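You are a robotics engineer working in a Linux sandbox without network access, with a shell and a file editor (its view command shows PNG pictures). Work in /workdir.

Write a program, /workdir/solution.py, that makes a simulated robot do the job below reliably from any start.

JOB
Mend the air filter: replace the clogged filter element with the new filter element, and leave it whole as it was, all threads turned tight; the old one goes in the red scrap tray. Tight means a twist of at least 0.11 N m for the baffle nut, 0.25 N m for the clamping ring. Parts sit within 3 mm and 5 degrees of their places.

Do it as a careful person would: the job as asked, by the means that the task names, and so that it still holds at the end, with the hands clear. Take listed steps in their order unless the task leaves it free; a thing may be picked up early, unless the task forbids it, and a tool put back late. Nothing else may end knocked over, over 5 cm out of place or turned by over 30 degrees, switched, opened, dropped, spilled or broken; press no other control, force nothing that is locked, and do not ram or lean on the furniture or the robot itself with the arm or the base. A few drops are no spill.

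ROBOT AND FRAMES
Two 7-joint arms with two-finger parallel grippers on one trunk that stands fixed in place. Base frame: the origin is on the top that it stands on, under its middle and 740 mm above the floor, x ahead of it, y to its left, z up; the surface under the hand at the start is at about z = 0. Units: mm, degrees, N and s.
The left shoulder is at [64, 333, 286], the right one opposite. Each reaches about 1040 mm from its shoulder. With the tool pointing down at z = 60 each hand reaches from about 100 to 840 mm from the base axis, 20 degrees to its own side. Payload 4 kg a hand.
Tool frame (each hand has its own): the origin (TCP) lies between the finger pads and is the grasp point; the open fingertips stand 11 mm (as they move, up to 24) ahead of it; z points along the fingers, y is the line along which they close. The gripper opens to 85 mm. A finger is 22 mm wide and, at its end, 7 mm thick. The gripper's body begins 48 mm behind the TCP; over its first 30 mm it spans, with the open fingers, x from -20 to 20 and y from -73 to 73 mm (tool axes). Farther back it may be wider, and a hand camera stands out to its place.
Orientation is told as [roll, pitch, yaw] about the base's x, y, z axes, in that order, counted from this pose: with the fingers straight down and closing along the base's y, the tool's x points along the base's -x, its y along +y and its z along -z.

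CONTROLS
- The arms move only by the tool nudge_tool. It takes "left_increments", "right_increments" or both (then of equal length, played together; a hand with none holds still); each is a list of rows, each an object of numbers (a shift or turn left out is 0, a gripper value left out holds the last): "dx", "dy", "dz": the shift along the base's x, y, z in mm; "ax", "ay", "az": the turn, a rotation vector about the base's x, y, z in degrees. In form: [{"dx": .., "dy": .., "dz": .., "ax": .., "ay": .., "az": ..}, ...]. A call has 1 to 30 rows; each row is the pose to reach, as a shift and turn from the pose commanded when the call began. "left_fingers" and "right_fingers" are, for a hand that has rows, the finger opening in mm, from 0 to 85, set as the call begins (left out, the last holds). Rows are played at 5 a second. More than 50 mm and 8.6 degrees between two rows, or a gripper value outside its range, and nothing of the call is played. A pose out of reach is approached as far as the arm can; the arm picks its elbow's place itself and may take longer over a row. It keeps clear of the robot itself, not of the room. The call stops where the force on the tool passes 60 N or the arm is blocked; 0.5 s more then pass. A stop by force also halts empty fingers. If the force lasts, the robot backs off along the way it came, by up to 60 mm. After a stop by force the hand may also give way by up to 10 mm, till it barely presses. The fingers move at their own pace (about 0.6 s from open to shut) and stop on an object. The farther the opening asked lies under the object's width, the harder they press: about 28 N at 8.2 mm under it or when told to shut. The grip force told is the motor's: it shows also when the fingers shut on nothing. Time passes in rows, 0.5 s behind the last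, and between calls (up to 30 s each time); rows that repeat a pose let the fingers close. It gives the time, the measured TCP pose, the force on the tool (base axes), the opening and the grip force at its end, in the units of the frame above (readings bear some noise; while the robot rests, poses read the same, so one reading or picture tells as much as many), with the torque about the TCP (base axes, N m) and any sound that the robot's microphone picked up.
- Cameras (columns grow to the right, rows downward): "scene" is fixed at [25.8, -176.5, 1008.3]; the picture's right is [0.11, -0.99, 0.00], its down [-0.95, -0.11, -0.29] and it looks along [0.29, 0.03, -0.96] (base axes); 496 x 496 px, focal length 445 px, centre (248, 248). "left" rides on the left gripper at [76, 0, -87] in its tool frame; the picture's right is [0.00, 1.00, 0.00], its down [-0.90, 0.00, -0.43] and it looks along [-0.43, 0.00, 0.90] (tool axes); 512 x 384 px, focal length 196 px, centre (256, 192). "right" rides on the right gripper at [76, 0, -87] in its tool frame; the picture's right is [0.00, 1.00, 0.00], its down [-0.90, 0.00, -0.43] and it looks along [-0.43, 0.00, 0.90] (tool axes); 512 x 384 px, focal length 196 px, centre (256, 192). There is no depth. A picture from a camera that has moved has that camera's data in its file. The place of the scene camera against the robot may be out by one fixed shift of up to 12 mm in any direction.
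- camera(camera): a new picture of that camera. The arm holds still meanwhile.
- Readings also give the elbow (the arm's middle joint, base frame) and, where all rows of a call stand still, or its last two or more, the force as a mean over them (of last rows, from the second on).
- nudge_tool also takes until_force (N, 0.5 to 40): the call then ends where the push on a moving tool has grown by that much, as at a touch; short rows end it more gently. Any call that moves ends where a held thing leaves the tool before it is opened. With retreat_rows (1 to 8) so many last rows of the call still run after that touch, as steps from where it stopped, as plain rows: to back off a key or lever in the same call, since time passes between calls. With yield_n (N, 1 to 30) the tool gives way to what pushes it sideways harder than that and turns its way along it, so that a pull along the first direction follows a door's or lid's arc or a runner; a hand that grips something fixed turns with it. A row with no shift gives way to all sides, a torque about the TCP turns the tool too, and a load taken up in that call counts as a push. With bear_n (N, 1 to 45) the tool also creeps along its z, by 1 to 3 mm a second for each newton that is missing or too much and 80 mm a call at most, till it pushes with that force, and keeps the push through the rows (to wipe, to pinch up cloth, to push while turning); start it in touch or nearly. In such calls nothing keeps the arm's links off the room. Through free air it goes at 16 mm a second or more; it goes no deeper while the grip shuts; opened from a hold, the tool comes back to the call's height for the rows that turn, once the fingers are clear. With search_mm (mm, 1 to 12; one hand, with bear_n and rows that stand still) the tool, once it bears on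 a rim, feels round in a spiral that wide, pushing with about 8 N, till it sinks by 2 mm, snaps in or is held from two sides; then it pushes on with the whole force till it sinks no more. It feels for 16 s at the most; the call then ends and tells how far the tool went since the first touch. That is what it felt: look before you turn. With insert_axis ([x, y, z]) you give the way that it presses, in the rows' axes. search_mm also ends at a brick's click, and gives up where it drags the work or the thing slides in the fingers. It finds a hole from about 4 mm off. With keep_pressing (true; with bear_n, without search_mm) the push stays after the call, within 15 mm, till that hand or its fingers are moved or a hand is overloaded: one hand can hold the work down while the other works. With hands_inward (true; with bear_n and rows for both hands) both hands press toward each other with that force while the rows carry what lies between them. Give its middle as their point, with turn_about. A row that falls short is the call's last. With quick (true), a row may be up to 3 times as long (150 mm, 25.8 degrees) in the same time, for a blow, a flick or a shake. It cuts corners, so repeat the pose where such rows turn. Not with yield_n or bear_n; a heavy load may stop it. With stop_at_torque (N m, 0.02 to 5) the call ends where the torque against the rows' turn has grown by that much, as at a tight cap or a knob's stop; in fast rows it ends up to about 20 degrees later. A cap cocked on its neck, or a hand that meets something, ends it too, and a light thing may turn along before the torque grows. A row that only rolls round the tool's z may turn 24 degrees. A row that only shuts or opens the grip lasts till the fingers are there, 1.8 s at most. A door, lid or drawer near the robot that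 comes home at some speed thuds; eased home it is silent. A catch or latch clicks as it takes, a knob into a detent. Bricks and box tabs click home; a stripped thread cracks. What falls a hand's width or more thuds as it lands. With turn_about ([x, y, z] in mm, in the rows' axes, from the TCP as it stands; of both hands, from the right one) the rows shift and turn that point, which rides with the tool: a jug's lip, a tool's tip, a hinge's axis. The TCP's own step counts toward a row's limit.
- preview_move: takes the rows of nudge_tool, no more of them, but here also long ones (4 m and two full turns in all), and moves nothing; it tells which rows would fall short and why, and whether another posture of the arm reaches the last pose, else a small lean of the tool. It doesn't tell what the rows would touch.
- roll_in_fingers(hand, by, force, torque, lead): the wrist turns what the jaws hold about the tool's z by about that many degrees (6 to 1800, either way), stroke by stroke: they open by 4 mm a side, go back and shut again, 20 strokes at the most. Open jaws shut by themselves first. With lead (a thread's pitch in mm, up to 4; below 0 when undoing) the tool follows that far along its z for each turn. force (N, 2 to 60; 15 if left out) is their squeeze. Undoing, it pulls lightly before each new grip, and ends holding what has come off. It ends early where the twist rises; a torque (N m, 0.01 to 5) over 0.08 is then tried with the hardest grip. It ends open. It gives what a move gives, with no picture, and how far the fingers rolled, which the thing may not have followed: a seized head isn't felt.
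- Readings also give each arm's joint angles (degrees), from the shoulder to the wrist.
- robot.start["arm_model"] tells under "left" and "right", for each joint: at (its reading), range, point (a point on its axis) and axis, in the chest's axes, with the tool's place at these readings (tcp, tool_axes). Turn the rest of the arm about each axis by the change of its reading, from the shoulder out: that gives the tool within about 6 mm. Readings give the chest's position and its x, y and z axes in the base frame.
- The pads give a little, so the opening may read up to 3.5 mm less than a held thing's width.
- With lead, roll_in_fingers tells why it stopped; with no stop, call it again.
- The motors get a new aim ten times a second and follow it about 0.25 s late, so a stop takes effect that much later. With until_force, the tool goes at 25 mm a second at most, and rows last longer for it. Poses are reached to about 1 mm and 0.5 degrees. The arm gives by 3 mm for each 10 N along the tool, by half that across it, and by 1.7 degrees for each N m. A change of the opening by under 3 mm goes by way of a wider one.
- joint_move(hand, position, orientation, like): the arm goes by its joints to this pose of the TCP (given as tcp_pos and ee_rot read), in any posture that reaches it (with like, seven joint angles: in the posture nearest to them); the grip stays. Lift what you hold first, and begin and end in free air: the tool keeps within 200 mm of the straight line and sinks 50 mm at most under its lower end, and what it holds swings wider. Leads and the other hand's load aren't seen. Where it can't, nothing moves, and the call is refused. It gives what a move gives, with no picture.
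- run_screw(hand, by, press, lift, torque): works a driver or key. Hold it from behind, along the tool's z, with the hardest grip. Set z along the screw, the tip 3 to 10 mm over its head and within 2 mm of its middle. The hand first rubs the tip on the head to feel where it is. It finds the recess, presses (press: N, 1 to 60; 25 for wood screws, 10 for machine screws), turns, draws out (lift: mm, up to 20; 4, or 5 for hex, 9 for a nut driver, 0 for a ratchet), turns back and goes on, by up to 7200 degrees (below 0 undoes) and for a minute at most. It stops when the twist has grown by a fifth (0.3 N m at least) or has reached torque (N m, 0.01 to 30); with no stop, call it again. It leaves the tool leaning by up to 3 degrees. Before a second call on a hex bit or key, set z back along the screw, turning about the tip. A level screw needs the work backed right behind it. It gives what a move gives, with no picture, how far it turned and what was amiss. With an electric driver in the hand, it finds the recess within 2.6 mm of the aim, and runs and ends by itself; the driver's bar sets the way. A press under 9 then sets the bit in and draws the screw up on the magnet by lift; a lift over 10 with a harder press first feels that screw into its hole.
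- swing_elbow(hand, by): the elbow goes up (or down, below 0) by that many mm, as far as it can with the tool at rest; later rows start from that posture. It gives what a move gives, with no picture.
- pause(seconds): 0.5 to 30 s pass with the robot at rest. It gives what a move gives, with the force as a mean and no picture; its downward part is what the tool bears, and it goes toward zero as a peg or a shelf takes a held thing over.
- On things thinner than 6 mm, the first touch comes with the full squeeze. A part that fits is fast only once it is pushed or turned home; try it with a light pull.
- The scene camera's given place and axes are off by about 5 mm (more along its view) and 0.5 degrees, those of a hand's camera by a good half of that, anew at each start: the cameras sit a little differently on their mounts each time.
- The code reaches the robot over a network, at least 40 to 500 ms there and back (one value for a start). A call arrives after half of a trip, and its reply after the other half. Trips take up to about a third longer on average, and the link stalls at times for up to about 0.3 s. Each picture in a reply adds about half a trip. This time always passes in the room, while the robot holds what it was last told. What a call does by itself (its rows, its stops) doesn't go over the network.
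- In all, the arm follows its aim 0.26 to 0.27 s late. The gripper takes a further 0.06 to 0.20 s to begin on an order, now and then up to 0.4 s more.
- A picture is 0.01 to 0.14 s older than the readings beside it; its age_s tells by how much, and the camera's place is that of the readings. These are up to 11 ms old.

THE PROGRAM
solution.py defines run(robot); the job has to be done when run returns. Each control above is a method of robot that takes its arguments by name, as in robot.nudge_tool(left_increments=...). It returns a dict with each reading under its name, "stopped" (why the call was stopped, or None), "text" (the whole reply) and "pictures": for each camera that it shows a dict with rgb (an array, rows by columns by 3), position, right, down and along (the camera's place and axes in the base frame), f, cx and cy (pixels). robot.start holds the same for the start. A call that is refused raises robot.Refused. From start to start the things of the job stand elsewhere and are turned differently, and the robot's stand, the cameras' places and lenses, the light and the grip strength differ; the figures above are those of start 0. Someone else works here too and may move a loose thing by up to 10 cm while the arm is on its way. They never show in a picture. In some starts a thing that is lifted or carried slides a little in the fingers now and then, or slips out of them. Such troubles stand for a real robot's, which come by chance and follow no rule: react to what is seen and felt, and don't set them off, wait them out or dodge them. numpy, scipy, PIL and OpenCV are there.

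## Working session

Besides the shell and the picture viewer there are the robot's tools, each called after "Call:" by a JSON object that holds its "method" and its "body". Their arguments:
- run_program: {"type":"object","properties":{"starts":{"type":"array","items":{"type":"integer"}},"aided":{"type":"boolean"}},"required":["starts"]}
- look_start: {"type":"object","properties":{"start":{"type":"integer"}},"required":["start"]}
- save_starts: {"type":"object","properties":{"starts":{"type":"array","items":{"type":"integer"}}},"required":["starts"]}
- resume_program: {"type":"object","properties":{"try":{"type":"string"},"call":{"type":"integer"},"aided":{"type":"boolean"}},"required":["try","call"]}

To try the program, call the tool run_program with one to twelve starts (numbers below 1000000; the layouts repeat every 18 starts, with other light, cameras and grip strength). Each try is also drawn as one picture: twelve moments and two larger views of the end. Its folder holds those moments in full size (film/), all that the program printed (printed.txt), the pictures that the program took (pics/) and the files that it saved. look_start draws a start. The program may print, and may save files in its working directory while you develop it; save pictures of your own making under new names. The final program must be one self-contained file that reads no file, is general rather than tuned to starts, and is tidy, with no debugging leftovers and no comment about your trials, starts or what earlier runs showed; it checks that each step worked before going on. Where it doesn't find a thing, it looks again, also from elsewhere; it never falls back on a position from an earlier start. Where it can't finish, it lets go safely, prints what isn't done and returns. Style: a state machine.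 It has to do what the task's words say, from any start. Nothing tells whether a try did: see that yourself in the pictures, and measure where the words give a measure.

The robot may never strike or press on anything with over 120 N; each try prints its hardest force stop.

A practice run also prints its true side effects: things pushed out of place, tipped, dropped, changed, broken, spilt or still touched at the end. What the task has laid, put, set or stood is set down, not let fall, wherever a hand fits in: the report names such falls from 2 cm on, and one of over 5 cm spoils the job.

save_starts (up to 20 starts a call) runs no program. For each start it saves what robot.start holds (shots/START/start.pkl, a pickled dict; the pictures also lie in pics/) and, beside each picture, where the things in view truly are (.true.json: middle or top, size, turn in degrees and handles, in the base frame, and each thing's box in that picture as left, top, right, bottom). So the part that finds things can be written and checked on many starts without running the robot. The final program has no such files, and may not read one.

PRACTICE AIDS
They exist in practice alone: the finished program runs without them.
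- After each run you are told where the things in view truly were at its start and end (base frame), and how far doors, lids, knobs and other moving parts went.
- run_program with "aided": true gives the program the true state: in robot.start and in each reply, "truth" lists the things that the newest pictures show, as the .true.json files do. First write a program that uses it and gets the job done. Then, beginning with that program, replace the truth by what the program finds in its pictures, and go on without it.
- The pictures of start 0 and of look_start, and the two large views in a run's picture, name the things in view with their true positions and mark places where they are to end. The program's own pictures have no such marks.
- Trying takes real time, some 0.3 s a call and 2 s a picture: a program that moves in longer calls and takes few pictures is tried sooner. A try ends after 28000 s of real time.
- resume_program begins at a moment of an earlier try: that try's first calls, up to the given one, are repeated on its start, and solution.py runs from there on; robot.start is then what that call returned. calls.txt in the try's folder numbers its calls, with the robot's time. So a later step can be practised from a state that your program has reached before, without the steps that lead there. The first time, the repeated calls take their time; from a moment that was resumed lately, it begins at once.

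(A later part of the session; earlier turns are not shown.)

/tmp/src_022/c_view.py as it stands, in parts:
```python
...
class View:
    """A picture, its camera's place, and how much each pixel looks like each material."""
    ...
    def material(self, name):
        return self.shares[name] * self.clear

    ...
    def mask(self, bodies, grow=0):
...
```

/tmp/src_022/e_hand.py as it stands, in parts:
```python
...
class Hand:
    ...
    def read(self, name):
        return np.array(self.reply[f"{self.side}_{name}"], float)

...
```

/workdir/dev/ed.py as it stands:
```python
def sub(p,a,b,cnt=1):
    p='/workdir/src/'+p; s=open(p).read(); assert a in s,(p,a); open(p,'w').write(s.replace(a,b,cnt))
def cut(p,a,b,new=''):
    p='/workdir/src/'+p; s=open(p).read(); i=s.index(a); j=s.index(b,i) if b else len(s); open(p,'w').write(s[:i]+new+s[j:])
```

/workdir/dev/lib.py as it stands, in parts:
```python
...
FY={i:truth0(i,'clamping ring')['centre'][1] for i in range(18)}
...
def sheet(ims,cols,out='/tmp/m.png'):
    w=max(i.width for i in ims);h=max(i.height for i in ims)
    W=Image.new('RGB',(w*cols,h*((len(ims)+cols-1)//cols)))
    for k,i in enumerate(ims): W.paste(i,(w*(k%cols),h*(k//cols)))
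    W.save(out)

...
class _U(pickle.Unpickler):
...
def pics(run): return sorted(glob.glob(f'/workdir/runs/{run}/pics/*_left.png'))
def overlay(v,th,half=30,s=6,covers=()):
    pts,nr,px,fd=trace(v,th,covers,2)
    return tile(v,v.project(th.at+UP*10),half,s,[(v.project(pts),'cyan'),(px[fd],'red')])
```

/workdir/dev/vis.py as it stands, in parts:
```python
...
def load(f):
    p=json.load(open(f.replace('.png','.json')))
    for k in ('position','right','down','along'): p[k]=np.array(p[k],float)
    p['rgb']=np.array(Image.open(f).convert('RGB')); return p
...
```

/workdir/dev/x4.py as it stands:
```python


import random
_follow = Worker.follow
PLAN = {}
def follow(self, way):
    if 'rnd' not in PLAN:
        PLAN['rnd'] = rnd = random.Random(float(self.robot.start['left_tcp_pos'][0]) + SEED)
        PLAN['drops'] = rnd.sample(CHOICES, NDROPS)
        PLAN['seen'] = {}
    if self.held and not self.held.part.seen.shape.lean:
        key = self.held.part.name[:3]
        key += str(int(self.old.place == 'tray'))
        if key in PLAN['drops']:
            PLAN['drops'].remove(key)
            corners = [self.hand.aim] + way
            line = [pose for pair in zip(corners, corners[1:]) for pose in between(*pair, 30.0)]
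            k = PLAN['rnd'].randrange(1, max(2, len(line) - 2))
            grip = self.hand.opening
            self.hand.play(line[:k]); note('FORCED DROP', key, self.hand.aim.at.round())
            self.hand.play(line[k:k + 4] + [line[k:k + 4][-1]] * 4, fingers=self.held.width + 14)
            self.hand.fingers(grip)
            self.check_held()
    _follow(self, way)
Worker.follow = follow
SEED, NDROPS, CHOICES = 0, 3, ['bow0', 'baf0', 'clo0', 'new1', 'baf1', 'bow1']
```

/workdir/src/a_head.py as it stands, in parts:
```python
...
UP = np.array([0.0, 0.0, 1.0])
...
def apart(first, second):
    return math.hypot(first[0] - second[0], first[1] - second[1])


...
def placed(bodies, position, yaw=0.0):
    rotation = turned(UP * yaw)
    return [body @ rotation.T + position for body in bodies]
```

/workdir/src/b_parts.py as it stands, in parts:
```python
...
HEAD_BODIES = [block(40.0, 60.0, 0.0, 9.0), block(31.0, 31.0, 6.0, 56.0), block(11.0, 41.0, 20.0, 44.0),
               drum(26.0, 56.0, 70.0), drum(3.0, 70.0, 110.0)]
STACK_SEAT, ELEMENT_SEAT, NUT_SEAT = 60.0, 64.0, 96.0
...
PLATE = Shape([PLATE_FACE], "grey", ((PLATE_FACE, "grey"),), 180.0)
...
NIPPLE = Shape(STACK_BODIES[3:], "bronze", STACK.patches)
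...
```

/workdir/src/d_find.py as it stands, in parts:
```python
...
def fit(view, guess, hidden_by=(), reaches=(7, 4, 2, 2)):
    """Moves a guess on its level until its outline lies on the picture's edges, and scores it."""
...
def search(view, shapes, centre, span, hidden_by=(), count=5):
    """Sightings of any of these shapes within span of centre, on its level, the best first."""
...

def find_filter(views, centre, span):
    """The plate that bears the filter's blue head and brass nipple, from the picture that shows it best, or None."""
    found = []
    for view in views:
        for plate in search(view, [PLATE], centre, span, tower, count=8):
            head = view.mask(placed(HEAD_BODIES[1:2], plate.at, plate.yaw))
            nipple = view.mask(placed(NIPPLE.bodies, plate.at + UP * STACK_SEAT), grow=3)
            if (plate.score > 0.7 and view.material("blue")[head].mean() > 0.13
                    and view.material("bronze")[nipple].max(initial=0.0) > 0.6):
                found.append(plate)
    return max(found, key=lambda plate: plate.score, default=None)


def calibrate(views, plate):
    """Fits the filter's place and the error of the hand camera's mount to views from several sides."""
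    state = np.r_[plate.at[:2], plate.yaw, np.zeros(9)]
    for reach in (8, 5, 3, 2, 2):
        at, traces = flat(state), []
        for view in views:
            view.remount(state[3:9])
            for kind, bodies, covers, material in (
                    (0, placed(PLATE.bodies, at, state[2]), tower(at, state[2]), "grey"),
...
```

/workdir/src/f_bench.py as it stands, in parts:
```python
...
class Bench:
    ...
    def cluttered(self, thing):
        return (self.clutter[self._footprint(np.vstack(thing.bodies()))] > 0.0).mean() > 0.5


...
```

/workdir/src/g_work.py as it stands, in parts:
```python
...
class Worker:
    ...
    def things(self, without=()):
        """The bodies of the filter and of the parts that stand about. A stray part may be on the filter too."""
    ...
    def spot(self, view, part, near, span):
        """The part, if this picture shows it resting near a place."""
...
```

```bash
cd /workdir; python3 - <<'E'
exec(open('/workdir/dev/ed.py').read())
cut('d_find.py','def find_filter','def calibrate','''def find_filter(views, centre, span):
    """The plate that bears the filter's blue head, or None. One with a brass nipple over it goes first."""
    found = []
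    for view in views:
        for plate in search(view, [PLATE], centre, span, tower, count=8):
            head = view.mask(placed(HEAD_BODIES[1:2], plate.at, plate.yaw))
            nipple = view.mask(placed(NIPPLE.bodies, plate.at + UP * STACK_SEAT), grow=3)
            if plate.score > 0.7 and view.material("blue")[head].mean() > 0.13:
                found.append((plate.score + 0.2 * view.material("bronze")[nipple].max(initial=0.0), plate))
    return max(found, key=lambda entry: entry[0])[1] if found else None


''')
E
cat > /tmp/t4.py <<'E'
exec(open('/workdir/dev/lib.py').read())
for r in sorted(glob.glob('/workdir/runs/02[12]_*')):
    n=int(r.split('start')[1]); f=sorted(glob.glob(r+'/pics/*_scene.png'))
    v=View(vis.load(f[1])); p=find_filter([v],np.array([350.,0,0]),600.)
    vs=[View(vis.load(g),85.) for g in pics(r.split('/')[-1])[1:8]]
    q=find_filter(vs,p.at,60.)
    try: c,m=calibrate(vs,q); e=(c.at[:2]-[200,FY[n%18]]).round(1)
    except Trouble as t: e=t
    print(n,(p.at[:2]-[200,FY[n%18]]).round(),e,end=' | ')
E
python3 /tmp/t4.py; dev/build.sh dev/x4.py
```

```text
1 [-0. -3.] [0.4 0.2] | 10 [  4. -12.] [-1.2  0.5] | 11 [-6. -8.] [-1.4  0.3] | 13 [17.  6.] [-0.3  0.1] | 14 [-0. -7.] [-0.3 -0.1] | 16 [10. 10.] [ 0.4 -0.5] | 2 [6. 7.] [-0.3 -0.8] | 6 [4. 6.] [0.4 0.1] | 7 [6. 3.] [0.1 0.7] | 9 [ 3. -4.] [-0.1 -0.8] | 11 [-6. -8.] [-0.7  0.2] | 12 [ 5. -3.] [ 0.1 -0.1] | 15 [7. 4.] [ 0.  -0.3] | 16 [10. 10.] [ 0.2 -0.7] | 17 [-8. -3.] [ 0.9 -0.1] | 19 [-9. 11.] [0.9 0.8] | 24 [-11.  10.] [0.4 0.5] | 28 [ 9. 19.] [ 0.7 -0.5] | 36 [ -8. -12.] [0.5 0.7] | 4 [ 8. -9.] [-0.7 -0.5] | 5 [-2.  4.] [ 0.9 -0.1] | 8 [11.  3.] [ 0.1 -1. ] | 1586 solution.py
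```

Call:
{"method": "run_program", "body": {"starts": [0,1,3,4,5,8,10,12,15,16], "aided": true}}

```text
start 0: the program ran to its end; ended at 616 s after 646 calls; force stops 0; side effects: filter clogged on the floor; filter clogged was dropped, not set down; picture: runs/023_start0/film.png
truly, at the start (base frame, mm): new filter element middle [288.0, -291.0, 16.0], turned 36.0 degrees; filter bowl middle [200.0, -250.0, 111.0], turned -90.0 degrees; bowl guard middle [200.0, -250.0, 97.0], turned -90.0 degrees; baffle nut middle [200.0, -250.0, 106.0], turned -90.0 degrees; clamping ring middle [200.0, -250.0, 68.0], turned -90.0 degrees; red scrap tray top [260.0, -385.0, 4.0], turned -90.0 degrees; scrap tray middle [260.0, -385.0, 13.0], turned -90.0 degrees; leaflet middle [509.0, -246.0, 133.0], turned -93.0 degrees
truly, at the end (base frame, mm): new filter element middle [288.0, -291.0, 16.0], turned 36.0 degrees; filter bowl middle [71.0, -171.0, 51.0], turned -43.0 degrees; bowl guard middle [71.0, -170.0, 37.0], turned -43.0 degrees; baffle nut middle [325.0, -202.0, 10.0], turned -24.0 degrees; clamping ring middle [71.0, -170.0, 10.0], turned -30.0 degrees; red scrap tray top [260.0, -385.0, 4.0], turned -90.0 degrees; blue tube plug middle [189.0, -53.0, 7.0], turned -90.0 degrees; black tube plug middle [241.0, -44.0, 7.0], turned -90.0 degrees; black tube plug middle [137.0, -41.0, 7.0], turned -90.0 degrees; blue tube plug middle [85.0, -51.0, 7.0], turned -90.0 degrees; scrap tray middle [260.0, -385.0, 13.0], turned -90.0 degrees; leaflet middle [509.0, -246.0, 133.0], turned -93.0 degrees
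remove_nut: the baffle nut slipped out of the fingers
scrap_old: the clogged element slipped out of the fingers
retrieve: the fingers did not close on the clogged element
retrieve: the fingers did not close on the clogged element
retrieve: the fingers did not close on the clogged element
retrieve: the fingers did not close on the clogged element
Not done: the clogged element is not in the scrap tray; the new element is not in the filter; the baffle nut has not been tightened on it; the clamping ring has not been tightened again.

start 1: the program ran to its end; ended at 1264 s after 847 calls; force stops 0; side effects: none; picture: runs/023_start1/film.png
truly, at the start (base frame, mm): new filter element middle [299.0, -264.0, 16.0], turned 162.0 degrees; filter bowl middle [200.0, -250.0, 111.0], turned -90.0 degrees; bowl guard middle [200.0, -250.0, 97.0], turned -90.0 degrees; baffle nut middle [200.0, -250.0, 106.0], turned -90.0 degrees; clamping ring middle [200.0, -250.0, 68.0], turned -90.0 degrees; clogged filter element middle [200.0, -250.0, 80.0], turned -90.0 degrees; red scrap tray top [260.0, -385.0, 4.0], turned -90.0 degrees; leaflet middle [518.0, -241.0, 133.0], turned -90.0 degrees; scrap tray middle [260.0, -385.0, 13.0], turned -90.0 degrees; piping chart middle [544.0, 200.0, 133.0], turned -90.0 degrees; black tube plug middle [241.0, -44.0, 7.0], turned -90.0 degrees
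truly, at the end (base frame, mm): new filter element middle [299.0, -264.0, 16.0], turned 162.0 degrees; filter bowl middle [71.0, -168.0, 51.0], turned -42.0 degrees; bowl guard middle [71.0, -168.0, 37.0], turned -42.0 degrees; baffle nut middle [340.0, -180.0, 14.0], turned -47.0 degrees; clamping ring middle [71.0, -168.0, 10.0], turned -27.0 degrees; clogged filter element middle [200.0, -250.0, 80.0], turned -90.0 degrees; red scrap tray top [260.0, -385.0, 4.0], turned -90.0 degrees; blue tube plug middle [189.0, -53.0, 7.0], turned -90.0 degrees; black tube plug middle [241.0, -44.0, 7.0], turned -90.0 degrees; black tube plug middle [137.0, -41.0, 7.0], turned -90.0 degrees; blue tube plug middle [85.0, -51.0, 7.0], turned -90.0 degrees; scrap tray middle [260.0, -385.0, 13.0], turned -90.0 degrees; leaflet middle [518.0, -241.0, 133.0], turned -90.0 degrees
remove_nut: the baffle nut slipped out of the fingers
Not done: the clogged element is not in the scrap tray; the new element is not in the filter; the baffle nut has not been tightened on it; the clamping ring has not been tightened again.

start 3: the program ran to its end; ended at 1351 s after 822 calls; force stops 0; side effects: none; picture: runs/023_start3/film.png
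truly, at the start (base frame, mm): new filter element middle [172.0, -130.0, 16.0], turned -137.0 degrees; filter bowl middle [200.0, -250.0, 111.0], turned -90.0 degrees; bowl guard middle [200.0, -250.0, 97.0], turned -90.0 degrees; baffle nut middle [200.0, -250.0, 106.0], turned -90.0 degrees; clamping ring middle [200.0, -250.0, 68.0], turned -90.0 degrees; clogged filter element middle [200.0, -250.0, 80.0], turned -90.0 degrees; red scrap tray top [260.0, -385.0, 4.0], turned -90.0 degrees; leaflet middle [516.0, -252.0, 133.0], turned -91.0 degrees; scrap tray middle [260.0, -385.0, 13.0], turned -90.0 degrees; piping chart middle [544.0, 200.0, 133.0], turned -90.0 degrees
truly, at the end (base frame, mm): new filter element middle [261.0, -129.0, 13.0], turned 134.0 degrees; filter bowl middle [331.0, -251.0, 51.0], turned -94.0 degrees; bowl guard middle [331.0, -250.0, 37.0], turned -94.0 degrees; baffle nut middle [80.0, -180.0, 10.0], turned -22.0 degrees; clamping ring middle [331.0, -250.0, 10.0], turned -54.0 degrees; clogged filter element middle [260.0, -386.0, 20.0], turned 2.0 degrees; red scrap tray top [260.0, -385.0, 4.0], turned -90.0 degrees; blue tube plug middle [189.0, -53.0, 7.0], turned -90.0 degrees; black tube plug middle [241.0, -44.0, 7.0], turned -90.0 degrees; black tube plug middle [137.0, -41.0, 7.0], turned -90.0 degrees; blue tube plug middle [85.0, -51.0, 7.0], turned -90.0 degrees; scrap tray middle [260.0, -385.0, 13.0], turned -90.0 degrees; leaflet middle [516.0, -252.0, 133.0], turned -91.0 degrees
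fit_new: the new element slipped out of the fingers
Not done: the new element is not in the filter; the baffle nut has not been tightened on it; the clamping ring has not been tightened again.

start 4: the program ran to its end; ended at 672 s after 683 calls; force stops 0; side effects: filter clogged on the floor; filter clogged was dropped, not set down; picture: runs/023_start4/film.png
truly, at the start (base frame, mm): new filter element middle [267.0, -163.0, 16.0], turned 8.0 degrees; filter bowl middle [200.0, -250.0, 111.0], turned -90.0 degrees; bowl guard middle [200.0, -250.0, 97.0], turned -90.0 degrees; baffle nut middle [200.0, -250.0, 106.0], turned -90.0 degrees; clamping ring middle [200.0, -250.0, 68.0], turned -90.0 degrees; red scrap tray top [260.0, -385.0, 4.0], turned -90.0 degrees; leaflet middle [533.0, -253.0, 133.0], turned -91.0 degrees
truly, at the end (base frame, mm): new filter element middle [267.0, -163.0, 16.0], turned 8.0 degrees; filter bowl middle [340.0, -249.0, 51.0], turned -92.0 degrees; bowl guard middle [340.0, -249.0, 37.0], turned -92.0 degrees; baffle nut middle [80.0, -170.0, 10.0], turned 61.0 degrees; clamping ring middle [340.0, -250.0, 10.0], turned -76.0 degrees; clogged filter element middle [-124.0, -572.0, -724.0], turned 24.0 degrees; red scrap tray top [266.0, -409.0, 4.0], turned -78.0 degrees; blue tube plug middle [189.0, -53.0, 7.0], turned -90.0 degrees; black tube plug middle [241.0, -44.0, 7.0], turned -90.0 degrees; black tube plug middle [137.0, -41.0, 7.0], turned -90.0 degrees; blue tube plug middle [85.0, -51.0, 7.0], turned -90.0 degrees; scrap tray middle [266.0, -409.0, 13.0], turned -78.0 degrees; leaflet middle [533.0, -253.0, 133.0], turned -91.0 degrees
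remove_nut: the baffle nut slipped out of the fingers
scrap_old: the clogged element slipped out of the fingers
retrieve: the fingers did not close on the clogged element
retrieve: the fingers did not close on the clogged element
retrieve: the fingers did not close on the clogged element
retrieve: the fingers did not close on the clogged element
Not done: the clogged element is not in the scrap tray; the new element is not in the filter; the baffle nut has not been tightened on it; the clamping ring has not been tightened again.

start 5: the program ran to its end; ended at 284 s after 162 calls; force stops 0; side effects: none; picture: runs/023_start5/film.png
truly, at the start (base frame, mm): new filter element middle [346.0, -195.0, 16.0], turned -116.0 degrees; filter bowl middle [200.0, -250.0, 111.0], turned -90.0 degrees; bowl guard middle [200.0, -250.0, 97.0], turned -90.0 degrees; baffle nut middle [200.0, -250.0, 106.0], turned -90.0 degrees; clamping ring middle [200.0, -250.0, 68.0], turned -90.0 degrees; clogged filter element middle [200.0, -250.0, 80.0], turned -90.0 degrees; red scrap tray top [260.0, -385.0, 4.0], turned -90.0 degrees; scrap tray middle [260.0, -385.0, 13.0], turned -90.0 degrees; leaflet middle [537.0, -258.0, 133.0], turned -90.0 degrees
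truly, at the end (base frame, mm): new filter element middle [346.0, -195.0, 16.0], turned -116.0 degrees; filter bowl middle [13.0, -202.0, 24.0], turned -20.0 degrees; bowl guard middle [8.0, -214.0, 27.0], turned -20.0 degrees; baffle nut middle [200.0, -250.0, 106.0], turned -90.0 degrees; clamping ring middle [3.0, -226.0, 31.0], turned -25.0 degrees; clogged filter element middle [200.0, -250.0, 80.0], turned -90.0 degrees; red scrap tray top [260.0, -385.0, 4.0], turned -90.0 degrees; blue tube plug middle [189.0, -53.0, 7.0], turned -90.0 degrees; black tube plug middle [241.0, -44.0, 7.0], turned -90.0 degrees; black tube plug middle [137.0, -41.0, 7.0], turned -90.0 degrees; blue tube plug middle [85.0, -51.0, 7.0], turned -90.0 degrees; scrap tray middle [260.0, -385.0, 13.0], turned -90.0 degrees; leaflet middle [537.0, -258.0, 133.0], turned -90.0 degrees
remove_stack: the bowl with its guard and ring slipped out of the fingers
stand_up: a pose was out of the arm's reach
stand_up: a pose was out of the arm's reach
stand_up: a pose was out of the arm's reach
stand_up: a pose was out of the arm's reach
Not done: the clogged element is not in the scrap tray; the new element is not in the filter; the baffle nut has not been tightened on it; the clamping ring has not been tightened again.

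start 8: the program ran to its end; ended at 946 s after 625 calls; force stops 0; side effects: air tube b was pushed out of place; picture: runs/023_start8/film.png
truly, at the start (base frame, mm): new filter element middle [239.0, -307.0, 16.0], turned 140.0 degrees; filter bowl middle [200.0, -200.0, 111.0], turned -90.0 degrees; bowl guard middle [200.0, -200.0, 97.0], turned -90.0 degrees; baffle nut middle [200.0, -200.0, 106.0], turned -90.0 degrees; clamping ring middle [200.0, -200.0, 68.0], turned -90.0 degrees; red scrap tray top [309.0, -193.0, 4.0], turned -27.0 degrees; leaflet middle [515.0, -194.0, 133.0], turned -91.0 degrees; scrap tray middle [309.0, -193.0, 13.0], turned -27.0 degrees; black tube plug middle [241.0, 6.0, 7.0], turned -90.0 degrees
truly, at the end (base frame, mm): new filter element middle [239.0, -307.0, 16.0], turned 140.0 degrees; filter bowl middle [209.0, -22.0, 27.0], turned -13.0 degrees; bowl guard middle [208.0, -29.0, 28.0], turned -13.0 degrees; baffle nut middle [200.0, -200.0, 106.0], turned -90.0 degrees; clamping ring middle [208.0, -28.0, 29.0], turned -4.0 degrees; clogged filter element middle [200.0, -200.0, 80.0], turned -90.0 degrees; red scrap tray top [309.0, -193.0, 4.0], turned -27.0 degrees; scrap tray middle [309.0, -193.0, 13.0], turned -27.0 degrees; blue tube plug middle [182.0, 3.0, 7.0], turned -121.0 degrees; black tube plug middle [241.0, 6.0, 7.0], turned -90.0 degrees; black tube plug middle [137.0, 9.0, 7.0], turned -90.0 degrees; blue tube plug middle [85.0, -1.0, 7.0], turned -90.0 degrees; leaflet middle [515.0, -194.0, 133.0], turned -91.0 degrees
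remove_stack: the bowl with its guard and ring slipped out of the fingers
stand_up: the bowl with its guard and ring does not stay where it is seen
stand_up: the bowl with its guard and ring does not stay where it is seen
stand_up: the bowl with its guard and ring does not stay where it is seen
stand_up: the bowl with its guard and ring does not stay where it is seen
Not done: the clogged element is not in the scrap tray; the new element is not in the filter; the baffle nut has not been tightened on it; the clamping ring has not been tightened again.

start 10: the program ran to its end; ended at 1069 s after 562 calls; force stops 0; side effects: none; picture: runs/023_start10/film.png
truly, at the start (base frame, mm): new filter element middle [74.0, -202.0, 16.0], turned -51.0 degrees; filter bowl middle [200.0, -200.0, 111.0], turned -90.0 degrees; bowl guard middle [200.0, -200.0, 97.0], turned -90.0 degrees; baffle nut middle [200.0, -200.0, 106.0], turned -90.0 degrees; clamping ring middle [200.0, -200.0, 68.0], turned -90.0 degrees; red scrap tray top [260.0, -335.0, 4.0], turned -90.0 degrees; leaflet middle [529.0, -195.0, 133.0], turned -90.0 degrees; scrap tray middle [260.0, -335.0, 13.0], turned -90.0 degrees
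truly, at the end (base frame, mm): filter bowl middle [200.0, -200.0, 111.0], turned -90.0 degrees; bowl guard middle [200.0, -200.0, 97.0], turned -89.0 degrees; baffle nut middle [200.0, -200.0, 106.0], turned -158.0 degrees; clamping ring middle [200.0, -200.0, 68.0], turned -176.0 degrees; clogged filter element middle [260.0, -334.0, 20.0], turned 1.0 degrees; red scrap tray top [260.0, -335.0, 4.0], turned -90.0 degrees; blue tube plug middle [189.0, -3.0, 7.0], turned -90.0 degrees; black tube plug middle [137.0, 9.0, 7.0], turned -90.0 degrees; black tube plug middle [241.0, 6.0, 7.0], turned -90.0 degrees; blue tube plug middle [85.0, -1.0, 7.0], turned -90.0 degrees; scrap tray middle [260.0, -335.0, 13.0], turned -90.0 degrees; leaflet middle [529.0, -195.0, 133.0], turned -90.0 degrees
remove_stack: the bowl with its guard and ring slipped out of the fingers
fit_new: the new element slipped out of the fingers
start_nut: the baffle nut slipped out of the fingers
The filter is mended.

start 12: the program ran to its end; ended at 567 s after 360 calls; force stops 0; side effects: none; picture: runs/023_start12/film.png
truly, at the start (base frame, mm): new filter element middle [293.0, -229.0, 16.0], turned 10.0 degrees; filter bowl middle [200.0, -250.0, 111.0], turned -90.0 degrees; bowl guard middle [200.0, -250.0, 97.0], turned -90.0 degrees; baffle nut middle [200.0, -250.0, 106.0], turned -90.0 degrees; clamping ring middle [200.0, -250.0, 68.0], turned -90.0 degrees; red scrap tray top [260.0, -385.0, 4.0], turned -90.0 degrees; scrap tray middle [260.0, -385.0, 13.0], turned -90.0 degrees
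truly, at the end (base frame, mm): new filter element middle [293.0, -229.0, 16.0], turned 10.0 degrees; filter bowl middle [62.0, -161.0, 51.0], turned -134.0 degrees; bowl guard middle [62.0, -161.0, 37.0], turned -134.0 degrees; baffle nut middle [358.0, -281.0, 14.0], turned 46.0 degrees; clamping ring middle [62.0, -161.0, 10.0], turned -102.0 degrees; clogged filter element middle [200.0, -250.0, 80.0], turned -90.0 degrees; red scrap tray top [260.0, -385.0, 4.0], turned -90.0 degrees; blue tube plug middle [189.0, -53.0, 7.0], turned -90.0 degrees; black tube plug middle [241.0, -44.0, 7.0], turned -90.0 degrees; black tube plug middle [137.0, -41.0, 7.0], turned -90.0 degrees; blue tube plug middle [85.0, -51.0, 7.0], turned -90.0 degrees; scrap tray middle [260.0, -385.0, 13.0], turned -90.0 degrees; leaflet middle [529.0, -245.0, 133.0], turned -90.0 degrees
remove_nut: the baffle nut slipped out of the fingers
stand_up: the baffle nut does not stay where it is seen
stand_up: the baffle nut does not stay where it is seen
stand_up: the baffle nut does not stay where it is seen
stand_up: the baffle nut does not stay where it is seen
Not done: the clogged element is not in the scrap tray; the new element is not in the filter; the baffle nut has not been tightened on it; the clamping ring has not been tightened again.

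start 15: the program ran to its end; ended at 705 s after 664 calls; force stops 0; side effects: filter clogged on the floor; filter clogged was dropped, not set down; picture: runs/023_start15/film.png
truly, at the start (base frame, mm): new filter element middle [39.0, -232.0, 16.0], turned 23.0 degrees; filter bowl middle [200.0, -250.0, 111.0], turned -90.0 degrees; bowl guard middle [200.0, -250.0, 97.0], turned -90.0 degrees; baffle nut middle [200.0, -250.0, 106.0], turned -90.0 degrees; clamping ring middle [200.0, -250.0, 68.0], turned -90.0 degrees; red scrap tray top [260.0, -385.0, 4.0], turned -90.0 degrees; leaflet middle [520.0, -245.0, 133.0], turned -92.0 degrees; scrap tray middle [260.0, -385.0, 13.0], turned -90.0 degrees
truly, at the end (base frame, mm): new filter element middle [39.0, -232.0, 16.0], turned 23.0 degrees; filter bowl middle [329.0, -250.0, 51.0], turned -92.0 degrees; bowl guard middle [329.0, -250.0, 37.0], turned -92.0 degrees; baffle nut middle [98.0, -166.0, 10.0], turned 3.0 degrees; clamping ring middle [329.0, -250.0, 10.0], turned -44.0 degrees; clogged filter element middle [-355.0, -787.0, -727.0], turned -135.0 degrees; red scrap tray top [260.0, -385.0, 4.0], turned -90.0 degrees; blue tube plug middle [189.0, -53.0, 7.0], turned -90.0 degrees; black tube plug middle [241.0, -44.0, 7.0], turned -90.0 degrees; black tube plug middle [137.0, -41.0, 7.0], turned -90.0 degrees; blue tube plug middle [85.0, -51.0, 7.0], turned -90.0 degrees; scrap tray middle [260.0, -385.0, 13.0], turned -90.0 degrees; leaflet middle [520.0, -245.0, 133.0], turned -92.0 degrees
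remove_stack: the bowl with its guard and ring slipped out of the fingers
remove_nut: the baffle nut slipped out of the fingers
scrap_old: the clogged element slipped out of the fingers
retrieve: the fingers did not close on the clogged element
retrieve: the fingers did not close on the clogged element
retrieve: the fingers did not close on the clogged element
retrieve: the fingers did not close on the clogged element
Not done: the clogged element is not in the scrap tray; the new element is not in the filter; the baffle nut has not been tightened on it; the clamping ring has not been tightened again.

start 16: the program ran to its end; ended at 393 s after 185 calls; force stops 0; side effects: none; picture: runs/023_start16/film.png
truly, at the start (base frame, mm): new filter element middle [306.0, -266.0, 16.0], turned -92.0 degrees; filter bowl middle [200.0, -350.0, 111.0], turned -90.0 degrees; bowl guard middle [200.0, -350.0, 97.0], turned -90.0 degrees; baffle nut middle [200.0, -350.0, 106.0], turned -90.0 degrees; clamping ring middle [200.0, -350.0, 68.0], turned -90.0 degrees; red scrap tray top [260.0, -485.0, 4.0], turned -90.0 degrees; leaflet middle [524.0, -349.0, 133.0], turned -91.0 degrees; scrap tray middle [260.0, -485.0, 13.0], turned -90.0 degrees; piping chart middle [544.0, 100.0, 133.0], turned -90.0 degrees
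truly, at the end (base frame, mm): new filter element middle [306.0, -266.0, 16.0], turned -92.0 degrees; filter bowl middle [202.0, -230.0, 51.0], turned -72.0 degrees; bowl guard middle [202.0, -230.0, 37.0], turned -72.0 degrees; baffle nut middle [290.0, -331.0, 10.0], turned -34.0 degrees; clamping ring middle [201.0, -229.0, 10.0], turned -27.0 degrees; clogged filter element middle [200.0, -350.0, 80.0], turned -90.0 degrees; red scrap tray top [260.0, -485.0, 4.0], turned -90.0 degrees; black tube plug middle [241.0, -144.0, 7.0], turned -90.0 degrees; blue tube plug middle [189.0, -153.0, 7.0], turned -90.0 degrees; black tube plug middle [137.0, -141.0, 7.0], turned -90.0 degrees; blue tube plug middle [85.0, -151.0, 7.0], turned -90.0 degrees; scrap tray middle [260.0, -485.0, 13.0], turned -90.0 degrees; leaflet middle [524.0, -349.0, 133.0], turned -91.0 degrees
scrap_old: the scrap tray is not to be seen
scrap_old: the scrap tray is not to be seen
scrap_old: the scrap tray is not to be seen
scrap_old: the scrap tray is not to be seen
Not done: the clogged element is not in the scrap tray; the new element is not in the filter; the baffle nut has not been tightened on it; the clamping ring has not been tightened again.
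```

```bash
cd /workdir; c() { sed -E 's/ w ([0-9.]+) F (\S+) Tz \S+/ w\1/' | cut -c1-${1:-170}; }; echo "== 16"; tail -14 runs/023_start16/log.txt | c; echo "== 0"; grep -A14 "FORCED DROP clo" runs/023_start0/log.txt | c; grep -B6 "FORCED DROP clo" runs/023_start0/log.txt | c; for s in 4 15; do echo == $s; grep -B2 -A4 "FORCED DROP clo" runs/023_start$s/log.txt | c; done
```

```text
== 16
179 382 recover [291.4,-330.0,115.9] [0.0,0.0,-130.6] w82.2
## STATE scrap_old after call 179
## scrap_old: the scrap tray is not to be seen
## STATE recover after call 179
180 384 recover>fingers [291.2,-329.9,115.4] [0.0,0.0,-131.0] w85.3
181 385 recover [290.9,-329.6,136.3] [0.0,0.0,-131.0] w85.3
## STATE scrap_old after call 181
## scrap_old: the scrap tray is not to be seen
## STATE finish after call 181
## STATE recover after call 181
182 386 finish>recover>fingers [291.0,-329.6,135.9] [0.0,0.0,-131.0] w85.3
183 387 finish>recover [291.5,-328.8,156.7] [0.1,0.0,-131.0] w85.3
185 392 travel>follow>follow [247.2,-274.0,230.0] [0.0,0.0,86.4] w85.3
## Not done: the clogged element is not in the scrap tray; the new element is not in the filter; the baffle nut has not been tightened on it; the clamping ring has not be
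== 0
## FORCED DROP clo0 [ 226. -307.  170.]
190 379 scrap_old>bring_over>follow [243.6,-345.9,165.5] [0.0,-7.9,-135.1] w40.1 heard: thud
191 380 bring_over>follow>fingers [243.7,-345.9,165.6] [0.0,-7.9,-135.1] w14.1 heard: thud
## scrap_old: the clogged element slipped out of the fingers
## STATE recover after call 191
192 382 recover>fingers [243.6,-345.9,165.6] [0.0,-7.9,-135.1] w14.1
193 383 recover>fingers [243.6,-345.9,165.6] [0.0,-7.9,-135.1] w43.6
194 384 recover [243.3,-345.9,185.1] [0.0,-7.9,-135.1] w43.6
## STATE retrieve after call 194
196 388 views_of>follow>follow [204.0,-306.5,205.4] [-0.1,0.2,135.1] w43.6
197 sight>views_of>look PIC cloele[165,-755,-727,109,90]
199 393 views_of>follow>follow [282.1,-307.1,204.6] [-0.1,0.1,45.3] w43.6
200 sight>views_of>look PIC
202 397 views_of>follow>follow [243.0,-346.0,150.3] [-0.1,0.3,-44.7] w43.6
203 sight>views_of>look PIC
183 368 scrap_old>take_from_filter>close_on [200.8,-250.1,98.5] [0.2,-8.0,148.5] w44.1
184 369 take_from_filter>close_on>settle [200.9,-250.1,100.3] [0.2,-7.9,148.5] w44.1
185 370 take_from_filter>close_on>fingers [200.9,-250.1,100.3] [0.2,-7.9,148.5] w25.8
186 372 scrap_old>take_from_filter>lift [201.1,-250.8,110.7] [0.3,-7.9,148.5] w25.8
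187 374 scrap_old>take_from_filter>lift [201.1,-250.6,163.1] [0.2,-7.9,148.5] w25.8
189 376 scrap_old>bring_over>follow [226.5,-307.5,169.7] [-0.1,-8.1,-165.8] w25.8
## FORCED DROP clo0 [ 226. -307.  170.]
== 4
218 427 scrap_old>take_from_filter>lift [199.8,-252.1,163.1] [0.1,-7.7,118.8] w25.9 cloele[199,-250,143,-90,1]
220 430 scrap_old>bring_over>follow [226.4,-309.7,152.7] [0.2,-7.7,171.9] w25.9 cloele[224,-309,132,-37,1]
## FORCED DROP clo0 [ 227. -310.  153.]
221 432 scrap_old>bring_over>follow [240.9,-342.4,138.5] [-0.1,-7.9,-157.5] w40.0 cloele[135,-524,-344,-31,64] scrtra[266,-409,13,-78,0] heard: thud
222 434 bring_over>follow>fingers [240.9,-342.4,138.6] [-0.1,-7.9,-157.5] w13.9 cloele[-124,-572,-724,24,180] heard: thud, thud
## scrap_old: the clogged element slipped out of the fingers
## STATE recover after call 222
== 15
197 405 scrap_old>take_from_filter>lift [200.5,-252.3,161.1] [0.2,-8.3,148.1] w26.1
199 407 scrap_old>bring_over>follow [216.3,-288.8,167.4] [0.1,-8.1,179.0] w26.1
## FORCED DROP clo0 [ 218. -289.  168.]
200 410 scrap_old>bring_over>follow [234.6,-326.8,160.3] [-0.1,-8.1,-150.7] w39.8 heard: thud, thud, thud, thud
201 412 bring_over>follow>fingers [234.6,-326.8,160.4] [0.0,-8.1,-150.7] w14.1
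## scrap_old: the clogged element slipped out of the fingers
## STATE recover after call 201
```

```bash
cd /workdir; c() { sed -E 's/ w ([0-9.]+) F (\S+) Tz \S+/ w\1/' | cut -c1-${1:-170}; }; echo "== 1"; grep -A75 "FORCED DROP baf" runs/023_start1/log.txt | grep -v settle | c 150; echo; grep -E "^## (take|sight)" runs/023_start1/log.txt | tail -8
```

```text
== 1
## FORCED DROP baf0 [ 221. -239.  166.]
177 368 set_down>bring_over>follow [248.9,-225.7,165.5] [0.2,-0.1,-155.6] w36.7 bafnut[312,-148,10,-130,180]
178 369 bring_over>follow>fingers [248.8,-225.7,165.5] [0.2,-0.1,-155.6] w10.7
## remove_nut: the baffle nut slipped out of the fingers
## STATE recover after call 178
179 371 recover>fingers [248.8,-225.7,165.4] [0.2,-0.1,-155.6] w10.7
180 372 recover>fingers [248.8,-225.7,165.4] [0.2,-0.1,-155.6] w44.8
181 373 recover [249.1,-226.6,186.4] [0.2,-0.1,-155.6] w44.8
## STATE retrieve after call 181
183 375 views_of>follow>follow [196.7,-244.1,204.2] [0.1,0.1,-161.2] w44.8
184 sight>views_of>look PIC
## sight baffl True lean 180.0 [312.0,-147.7,0.0] 0 0.97
## STATE stand_up after call 184
186 378 views_of>follow>follow [262.5,-175.8,203.5] [0.2,0.1,-152.1] w44.8
187 sight>views_of>look PIC
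188 380 costed>go_over>fingers [262.5,-175.8,203.3] [0.1,0.1,-152.1] w41.6
190 384 go_over>follow>follow [313.4,-153.1,72.7] [0.1,-20.1,117.8] w41.6
## take baffl lean 180.0 [312.6,-147.3,0.0] 0 score 0.98 cost 0 of 21
191 stand_up>take_from_bench>look PIC
192 386 stand_up>take_from_bench [313.5,-154.2,72.4] [0.1,-20.1,117.8] w41.6
194 390 stand_up>take_from_bench>close_on [316.2,-152.0,27.0] [0.1,-20.1,117.8] w41.6
196 392 take_from_bench>close_on>fingers [314.7,-152.5,28.1] [0.1,-20.0,117.8] w30.4 bafnut[312,-148,10,-131,180]
197 394 stand_up>take_from_bench>lift [315.4,-152.4,37.7] [0.1,-20.0,117.8] w30.4 bafnut[313,-147,20,-131,180]
198 396 stand_up>take_from_bench>lift [315.8,-151.3,73.5] [0.1,-20.0,117.8] w30.4 bafnut[313,-146,56,-131,180]
200 403 bring_over>follow>follow [324.5,-173.2,68.2] [-0.1,56.1,163.9] w30.4 bafnut[340,-178,58,-101,104]
202 406 stand_up>set_down>lower [324.3,-175.2,36.4] [-0.1,56.2,163.9] w30.4 bafnut[340,-180,27,-101,104]
203 409 stand_up>set_down>lower [324.1,-175.5,23.3] [-0.1,56.2,163.8] w30.4 bafnut[340,-180,13,-101,104] stopped in row 12 (left hand): the force on t
204 411 set_down>let_go>fingers [325.0,-175.6,22.9] [-0.1,56.2,163.8] w41.9 bafnut[340,-180,14,-101,104]
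205 413 stand_up>set_down>let_go [324.8,-175.4,68.2] [-0.1,56.2,163.9] w41.9
## STATE retrieve after call 205
207 416 views_of>follow>follow [285.7,-181.3,150.1] [0.2,0.3,178.9] w41.9
208 sight>views_of>look PIC
## sight baffl True lean 104.0 [340.4,-179.9,0.0] -16 0.95
## STATE stand_up after call 208
210 419 views_of>follow>follow [285.7,-181.2,150.0] [0.2,0.3,178.9] w41.9
211 sight>views_of>look PIC
212 420 costed>go_over>fingers [285.7,-181.2,150.0] [0.2,0.3,178.9] w41.9
214 426 go_over>follow>follow [340.4,-182.8,82.4] [0.1,0.1,15.2] w41.9
215 428 go_over>follow>follow [351.3,-183.2,70.6] [0.0,0.2,-15.7] w41.9
## take baffl lean 104.0 [340.5,-179.9,0.0] -16 score 0.95 cost 0 of 1
216 stand_up>take_from_bench>look PIC
217 429 stand_up>take_from_bench [350.5,-183.1,70.8] [0.0,0.2,-15.6] w41.9
219 433 stand_up>take_from_bench>close_on [350.2,-183.0,24.5] [0.0,0.2,-15.6] w41.9
220 435 take_from_bench>close_on>fingers [350.2,-183.1,24.8] [0.0,0.2,-15.6] w22.3 bafnut[340,-180,13,-101,104]
221 437 stand_up>take_from_bench>lift [349.1,-184.0,33.4] [0.0,0.2,-15.6] w22.3 bafnut[339,-181,22,-101,104]
222 438 stand_up>take_from_bench>lift [349.2,-182.4,71.8] [0.0,0.2,-15.6] w22.3 bafnut[339,-180,60,-101,104]
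224 441 bring_over>follow>follow [349.2,-174.4,71.7] [0.1,-0.1,28.4] w22.3 bafnut[340,-180,60,-57,103]
227 446 stand_up>set_down>lower [350.8,-174.3,38.5] [-0.1,0.3,28.9] w22.3 bafnut[341,-180,27,-56,104]
228 449 stand_up>set_down>lower [351.2,-174.7,24.9] [-0.1,0.3,28.9] w22.3 bafnut[342,-180,13,-56,104] stopped in row 11 (left hand): the force on the 
229 450 set_down>let_go>fingers [351.1,-174.6,24.9] [-0.1,0.3,28.9] w41.9 bafnut[339,-173,14,-52,104]
230 453 stand_up>set_down>let_go [350.4,-174.0,70.0] [-0.1,0.3,28.9] w41.9
## STATE retrieve after call 230
232 455 views_of>follow>follow [342.5,-180.2,148.0] [-0.1,0.3,28.9] w41.9
233 sight>views_of>look PIC
## sight baffl True lean 104.0 [338.5,-173.0,0.0] 380 0.92
## STATE stand_up after call 233
235 457 views_of>follow>follow [339.4,-173.9,148.5] [-0.1,0.3,28.9] w41.9
236 sight>views_of>look PIC
237 459 costed>go_over>fingers [339.5,-173.9,148.3] [-0.1,0.3,28.9] w41.9
239 461 go_over>follow>follow [349.7,-169.3,69.7] [-0.1,0.3,22.6] w41.9
## take baffl lean 104.0 [338.8,-173.2,0.0] 382 score 0.94 cost 1 of 1
240 stand_up>take_from_bench>look PIC
241 462 stand_up>take_from_bench [350.1,-169.4,70.5] [-0.1,0.2,21.6] w41.9
245 468 stand_up>take_from_bench>close_on [348.4,-170.5,25.1] [-0.1,-0.4,21.5] w41.9
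248 472 take_from_bench>close_on>fingers [348.8,-169.6,24.8] [-0.1,0.0,21.2] w22.1 bafnut[339,-174,14,-54,103]

## take baffl lean 104.0 [340.8,-180.9,0.0] 388 score 0.95 cost 0 of 2
## sight baffl True lean 104.0 [339.3,-178.2,0.0] 387 0.94
## take baffl lean 104.0 [339.7,-178.2,0.0] 387 score 0.95 cost 0 of 2
## sight baffl True lean 104.0 [340.0,-181.0,0.0] 389 0.94
## take baffl lean 104.0 [339.9,-181.0,0.0] 389 score 0.95 cost 0 of 2
## sight baffl True lean 104.0 [340.3,-178.3,0.0] 388 0.94
## take baffl lean 104.0 [340.4,-178.2,0.0] 388 score 0.92 cost 0 of 2
## sight baffl True lean 104.0 [339.2,-179.9,0.0] 389 0.91
```

```bash
cd /workdir; c() { sed -E 's/ w ([0-9.]+) F (\S+) Tz \S+/ w\1/' | cut -c1-${1:-170}; }; echo "== 3"; grep -A60 "FORCED DROP new" runs/023_start3/log.txt | grep -E "^## (take|sight)|let_go>fingers|close_on>fingers|preview" | c 150;  grep -E "^## (take|sight)|preview" runs/023_start3/log.txt | tail -6 | c 190; echo "== 5"; grep -A28 "FORCED DROP" runs/023_start5/log.txt | grep -v "settle\|recover" | c 230; echo "== 8"; grep -A60 "FORCED DROP" runs/023_start8/log.txt | grep -E "^## (take|sight)|go_over>follow|preview|PIC .*fil|thud" | c 190 | head -16; echo "== 12"; grep -A60 "FORCED DROP" runs/023_start12/log.txt | grep -E "^## (take|sight)|go_over>follow|preview|PIC .*baf|thud" | c 190 | head -12; echo "== 10"; grep -E "^## (sight|FORCED)|lean [1-9]" runs/023_start10/log.txt; echo; grep -h "^## take" runs/023_*/log.txt | grep "lean 0.0" | awk '{print $(NF-2)}' | sort -n | uniq -c | tr '\n' ' '
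```

```text
== 3
## sight new e True lean 90.0 [232.7,-87.0,0.0] 52 0.77
## take new e lean 90.0 [233.0,-86.4,0.0] 52 score 0.84 cost 25 of 2
232 466 take_from_bench>close_on>fingers [236.0,-82.5,25.4] [0.0,0.1,51.0] w25.1 newele[233,-86,13,-39,90]
240 480 set_down>let_go>fingers [264.8,-126.2,25.3] [-0.1,0.1,43.6] w43.8 newele[264,-132,13,-47,90]
## sight new e True lean 90.0 [263.8,-132.7,0.0] 46 0.85
## take new e lean 90.0 [264.3,-133.1,0.0] 44 score 0.87 cost 0 of 1
254 500 take_from_bench>close_on>fingers [267.6,-128.6,24.8] [0.0,-0.1,43.8] w25.4 newele[264,-132,13,-46,90]
261 512 set_down>let_go>fingers [264.7,-126.1,24.7] [0.0,-0.1,43.3] w44.8 newele[255,-123,13,-47,90]
## sight new e True lean 90.0 [256.5,-124.9,0.0] 44 0.84
## take new e lean 90.0 [262.5,-132.0,0.0] 46 score 0.84 cost 0 of 1
## sight new e True lean 90.0 [261.4,-130.3,0.0] 45 0.87
## take new e lean 90.0 [261.6,-130.5,0.0] 44 score 0.85 cost 0 of 1
## sight new e True lean 90.0 [261.6,-131.5,0.0] 45 0.85
## take new e lean 90.0 [261.8,-131.5,0.0] 46 score 0.85 cost 0 of 1
## sight new e True lean 90.0 [261.3,-129.8,0.0] 45 0.85
== 5
## FORCED DROP bow0 [ 179. -237.  224.]
104 201 set_down>bring_over>follow [91.9,-184.2,224.6] [0.1,0.0,128.3] w54.1 filbow[13,-202,24,-20,101] bowgua[7,-214,27,-20,101] clarin[3,-226,31,-26,101]
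105 202 bring_over>follow>fingers [91.9,-184.2,224.6] [0.1,0.0,128.3] w28.1 bowgua[8,-214,27,-20,101] clarin[3,-226,31,-25,101]
## remove_stack: the bowl with its guard and ring slipped out of the fingers
## STATE retrieve after call 108
110 209 views_of>follow>follow [93.3,-184.4,204.5] [0.1,-0.2,-176.4] w48.0
111 sight>views_of>look PIC
## sight bowl  True lean 99.0 [16.2,-201.7,0.0] 65 0.66
## STATE stand_up after call 111
113 217 views_of>follow>follow [47.3,-157.2,206.4] [0.0,-0.1,55.4] w48.0
114 sight>views_of>look PIC
115 219 costed>go_over>fingers [47.5,-157.3,206.5] [0.0,0.0,55.4] w61.9
117 222 go_over>follow>follow [38.7,-143.8,69.9] [0.3,62.0,67.1] w61.9
## take bowl  lean 99.0 [13.4,-203.1,0.0] 67 score 0.75 cost 38 of 4
118 stand_up>take_from_bench>look PIC
119 224 stand_up>take_from_bench [40.0,-143.1,69.7] [0.3,61.9,67.6] w61.9
121 227 stand_up>take_from_bench>close_on [39.1,-142.6,26.6] [0.3,61.9,67.6] w61.9 left hand out of reach, approached as far as the arm can: row 10 (row 10: the arm would me
## stand_up: a pose was out of the arm's reach
## STATE stand_up after call 123
125 233 views_of>follow>follow [45.4,-157.4,206.1] [0.1,0.2,55.0] w81.8
126 sight>views_of>look PIC
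== 8
106 219 set_down>bring_over>follow [227.2,-103.8,239.0] [0.0,0.0,74.6] w53.9 filbow[209,-22,27,-13,88] bowgua[208,-29,28,-13,88] clarin[208,-28,29,-4,90] heard: thud
## sight bowl  True lean 103.0 [210.9,-25.0,0.0] 84 0.61
125 249 go_over>follow>follow [305.2,-133.5,128.4] [0.0,-0.1,98.8] w61.9
126 253 go_over>follow>follow [372.5,-168.1,79.4] [0.1,0.1,-10.5] w61.9
## take bowl  lean 103.0 [320.8,-159.5,4.0] 350 score 0.63 cost 76 of 1
132 go_over>way_to>can_follow preview left hand would fall short: row 9, 10, 11, 12, 13, 14 (row 9: joint 4 at its end (1 is at the shoulder); short by 28.0 mm and 0.0 degrees; no clear po
133 go_over>way_to>can_follow preview left hand would fall short: row 5, 6, 7, 8, 9 (row 5: joint 4 at its end (1 is at the shoulder); short by 41.0 mm and 10.0 degrees; no clear posture r
135 266 go_over>follow>follow [197.9,24.2,75.3] [0.0,-0.1,98.7] w61.9
## take bowl  lean 103.0 [206.0,-25.8,0.0] 99 score 0.73 cost 68 of 4
153 302 go_over>follow>follow [303.2,-133.4,131.2] [-0.1,0.0,98.4] w61.9
154 306 go_over>follow>follow [372.8,-168.3,77.1] [0.1,0.0,-10.3] w61.9
## take bowl  lean 103.0 [320.8,-159.6,4.0] 350 score 0.64 cost 76 of 1
160 go_over>way_to>can_follow preview left hand would fall short: row 9, 10, 11, 12, 13, 14 (row 9: joint 4 at its end (1 is at the shoulder); short by 27.0 mm and 0.0 degrees; no clear po
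161 go_over>way_to>can_follow preview left hand would fall short: row 5, 6, 7, 8, 9 (row 5: joint 4 at its end (1 is at the shoulder); short by 41.0 mm and 10.0 degrees; no clear posture r
163 319 go_over>follow>follow [202.9,24.9,76.5] [0.1,0.1,97.6] w61.9
## take bowl  lean 103.0 [206.9,-25.1,0.0] 98 score 0.73 cost 82 of 3
== 12
169 355 set_down>bring_over>follow [294.8,-203.6,165.1] [-0.1,-0.2,132.6] w36.8 bafnut[291,-178,10,47,180] heard: thud
## sight baffl True lean 180.0 [291.1,-178.5,0.0] 0 0.97
182 370 go_over>follow>follow [293.7,-181.1,74.5] [0.1,-20.3,114.5] w41.7
## take baffl lean 180.0 [291.0,-178.1,0.0] 0 score 0.96 cost 0 of 21
## sight baffl True lean 104.0 [358.5,-280.7,0.0] 312 0.87
207 406 go_over>follow>follow [364.7,-289.1,69.6] [0.2,-0.1,131.2] w41.9
## take baffl lean 104.0 [358.8,-280.4,0.0] 311 score 0.89 cost 64 of 1
214 414 go_over>follow>follow [366.9,-286.6,70.1] [0.0,-0.1,132.1] w41.9
## take baffl lean 104.0 [358.7,-280.4,0.0] 312 score 0.9 cost 67 of 1
221 422 go_over>follow>follow [365.3,-286.2,71.2] [0.0,-0.1,130.9] w41.9
## take baffl lean 104.0 [358.5,-280.5,0.0] 311 score 0.91 cost 61 of 1
228 430 go_over>follow>follow [362.1,-289.9,70.5] [0.1,-0.4,131.4] w41.9
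== 10
## FORCED DROP bow0 [ 199. -199.  239.]
## sight bowl  False lean 0.0 [310.8,-199.6,0.0] 0 0.0
## sight bowl  False lean 0.0 [310.8,-199.6,0.0] 0 0.0
## sight bowl  False lean 0.0 [310.8,-199.6,0.0] 0 0.0
## sight bowl  False lean 0.0 [310.8,-199.6,0.0] 0 0.0
## sight bowl  False lean 0.0 [310.8,-199.6,0.0] 0 0.0
## sight bowl  False lean 0.0 [310.8,-199.6,0.0] 0 0.0
## sight bowl  False lean 0.0 [310.8,-199.6,0.0] 0 0.0
## FORCED DROP new1 [  75. -199.  172.]
## sight new e True lean 0.0 [135.6,-204.2,0.0] 0 0.91
## FORCED DROP baf1 [  88. -100.  107.]
## sight baffl True lean 0.0 [88.0,-103.5,0.0] 0 0.93

     16 0       1 2       4 9      13 14 
```

```bash
cd /workdir; grep -n "take_from_bench>look PIC" runs/023_start12/log.txt | head -3 | cut -c1-80; ls runs/023_start12/pics | grep left.png | tr '\n' ' ' | cut -c1-400; cat > /tmp/t5.py <<'E'
exec(open('/workdir/dev/lib.py').read())
run='023_start12'
fs=sorted(glob.glob(f'/workdir/runs/{run}/state_*_stand_up.pkl'),key=lambda f:int(f.split('_')[-3]))
job=_U(io.BytesIO(zlib.decompress(open(fs[1],'rb').read()))).load()
ims=[]
for g in pics(run):
    p=vis.load(g)
    if abs(p['position'][2]-157)<4 and apart(p['position'],[358,-280])<100:
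        v=View(p,41.9,job.mount); f=fit(v,job.nut.seen,job.things(without=(job.nut,))); print(g,f.at,f.yaw,f.score,job.bench.cluttered(f), job.spot(v,job.nut,job.nut.seen.at,25.) is not None)
        if len(ims)<1: ims.append(overlay(v,f,40,6))
h=job.bench.clutter; ims.append(Image.fromarray(np.clip(h*3,0,255).astype(np.uint8)[::-1,::-1]).resize((520,480),Image.NEAREST).convert('RGB'))
sheet(ims,2)
E
python3 /tmp/t5.py | head -4
```

```text
179:183 stand_up>take_from_bench>look PIC
204:208 stand_up>take_from_bench>look PIC
210:215 stand_up>take_from_bench>look PIC
000_left.png 005_left.png 009_left.png 012_left.png 016_left.png 019_left.png 023_left.png 026_left.png 135_left.png 212_left.png 216_left.png 220_left.png 239_left.png 242_left.png 246_left.png 250_left.png 254_left.png 257_left.png 261_left.png 264_left.png 269_left.png 272_left.png 276_left.png 281_left.png 284_left.png 288_left.png 292_left.png 296_left.png 299_left.png 303_left.png 306_left.p
/workdir/runs/023_start12/pics/246_left.png [ 359.73 -281.16    0.  ] 308.45177498048605 0.5382273835370194 False True
/workdir/runs/023_start12/pics/254_left.png [ 359.16 -281.36    0.  ] 313.28577394354255 0.5595396835567307 False True
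/workdir/runs/023_start12/pics/261_left.png [ 359.5  -281.76    0.  ] 314.418562538828 0.548241319961518 False True
/workdir/runs/023_start12/pics/269_left.png [ 359.88 -280.95    0.  ] 307.8036270470164 0.5858117996642225 False True
```

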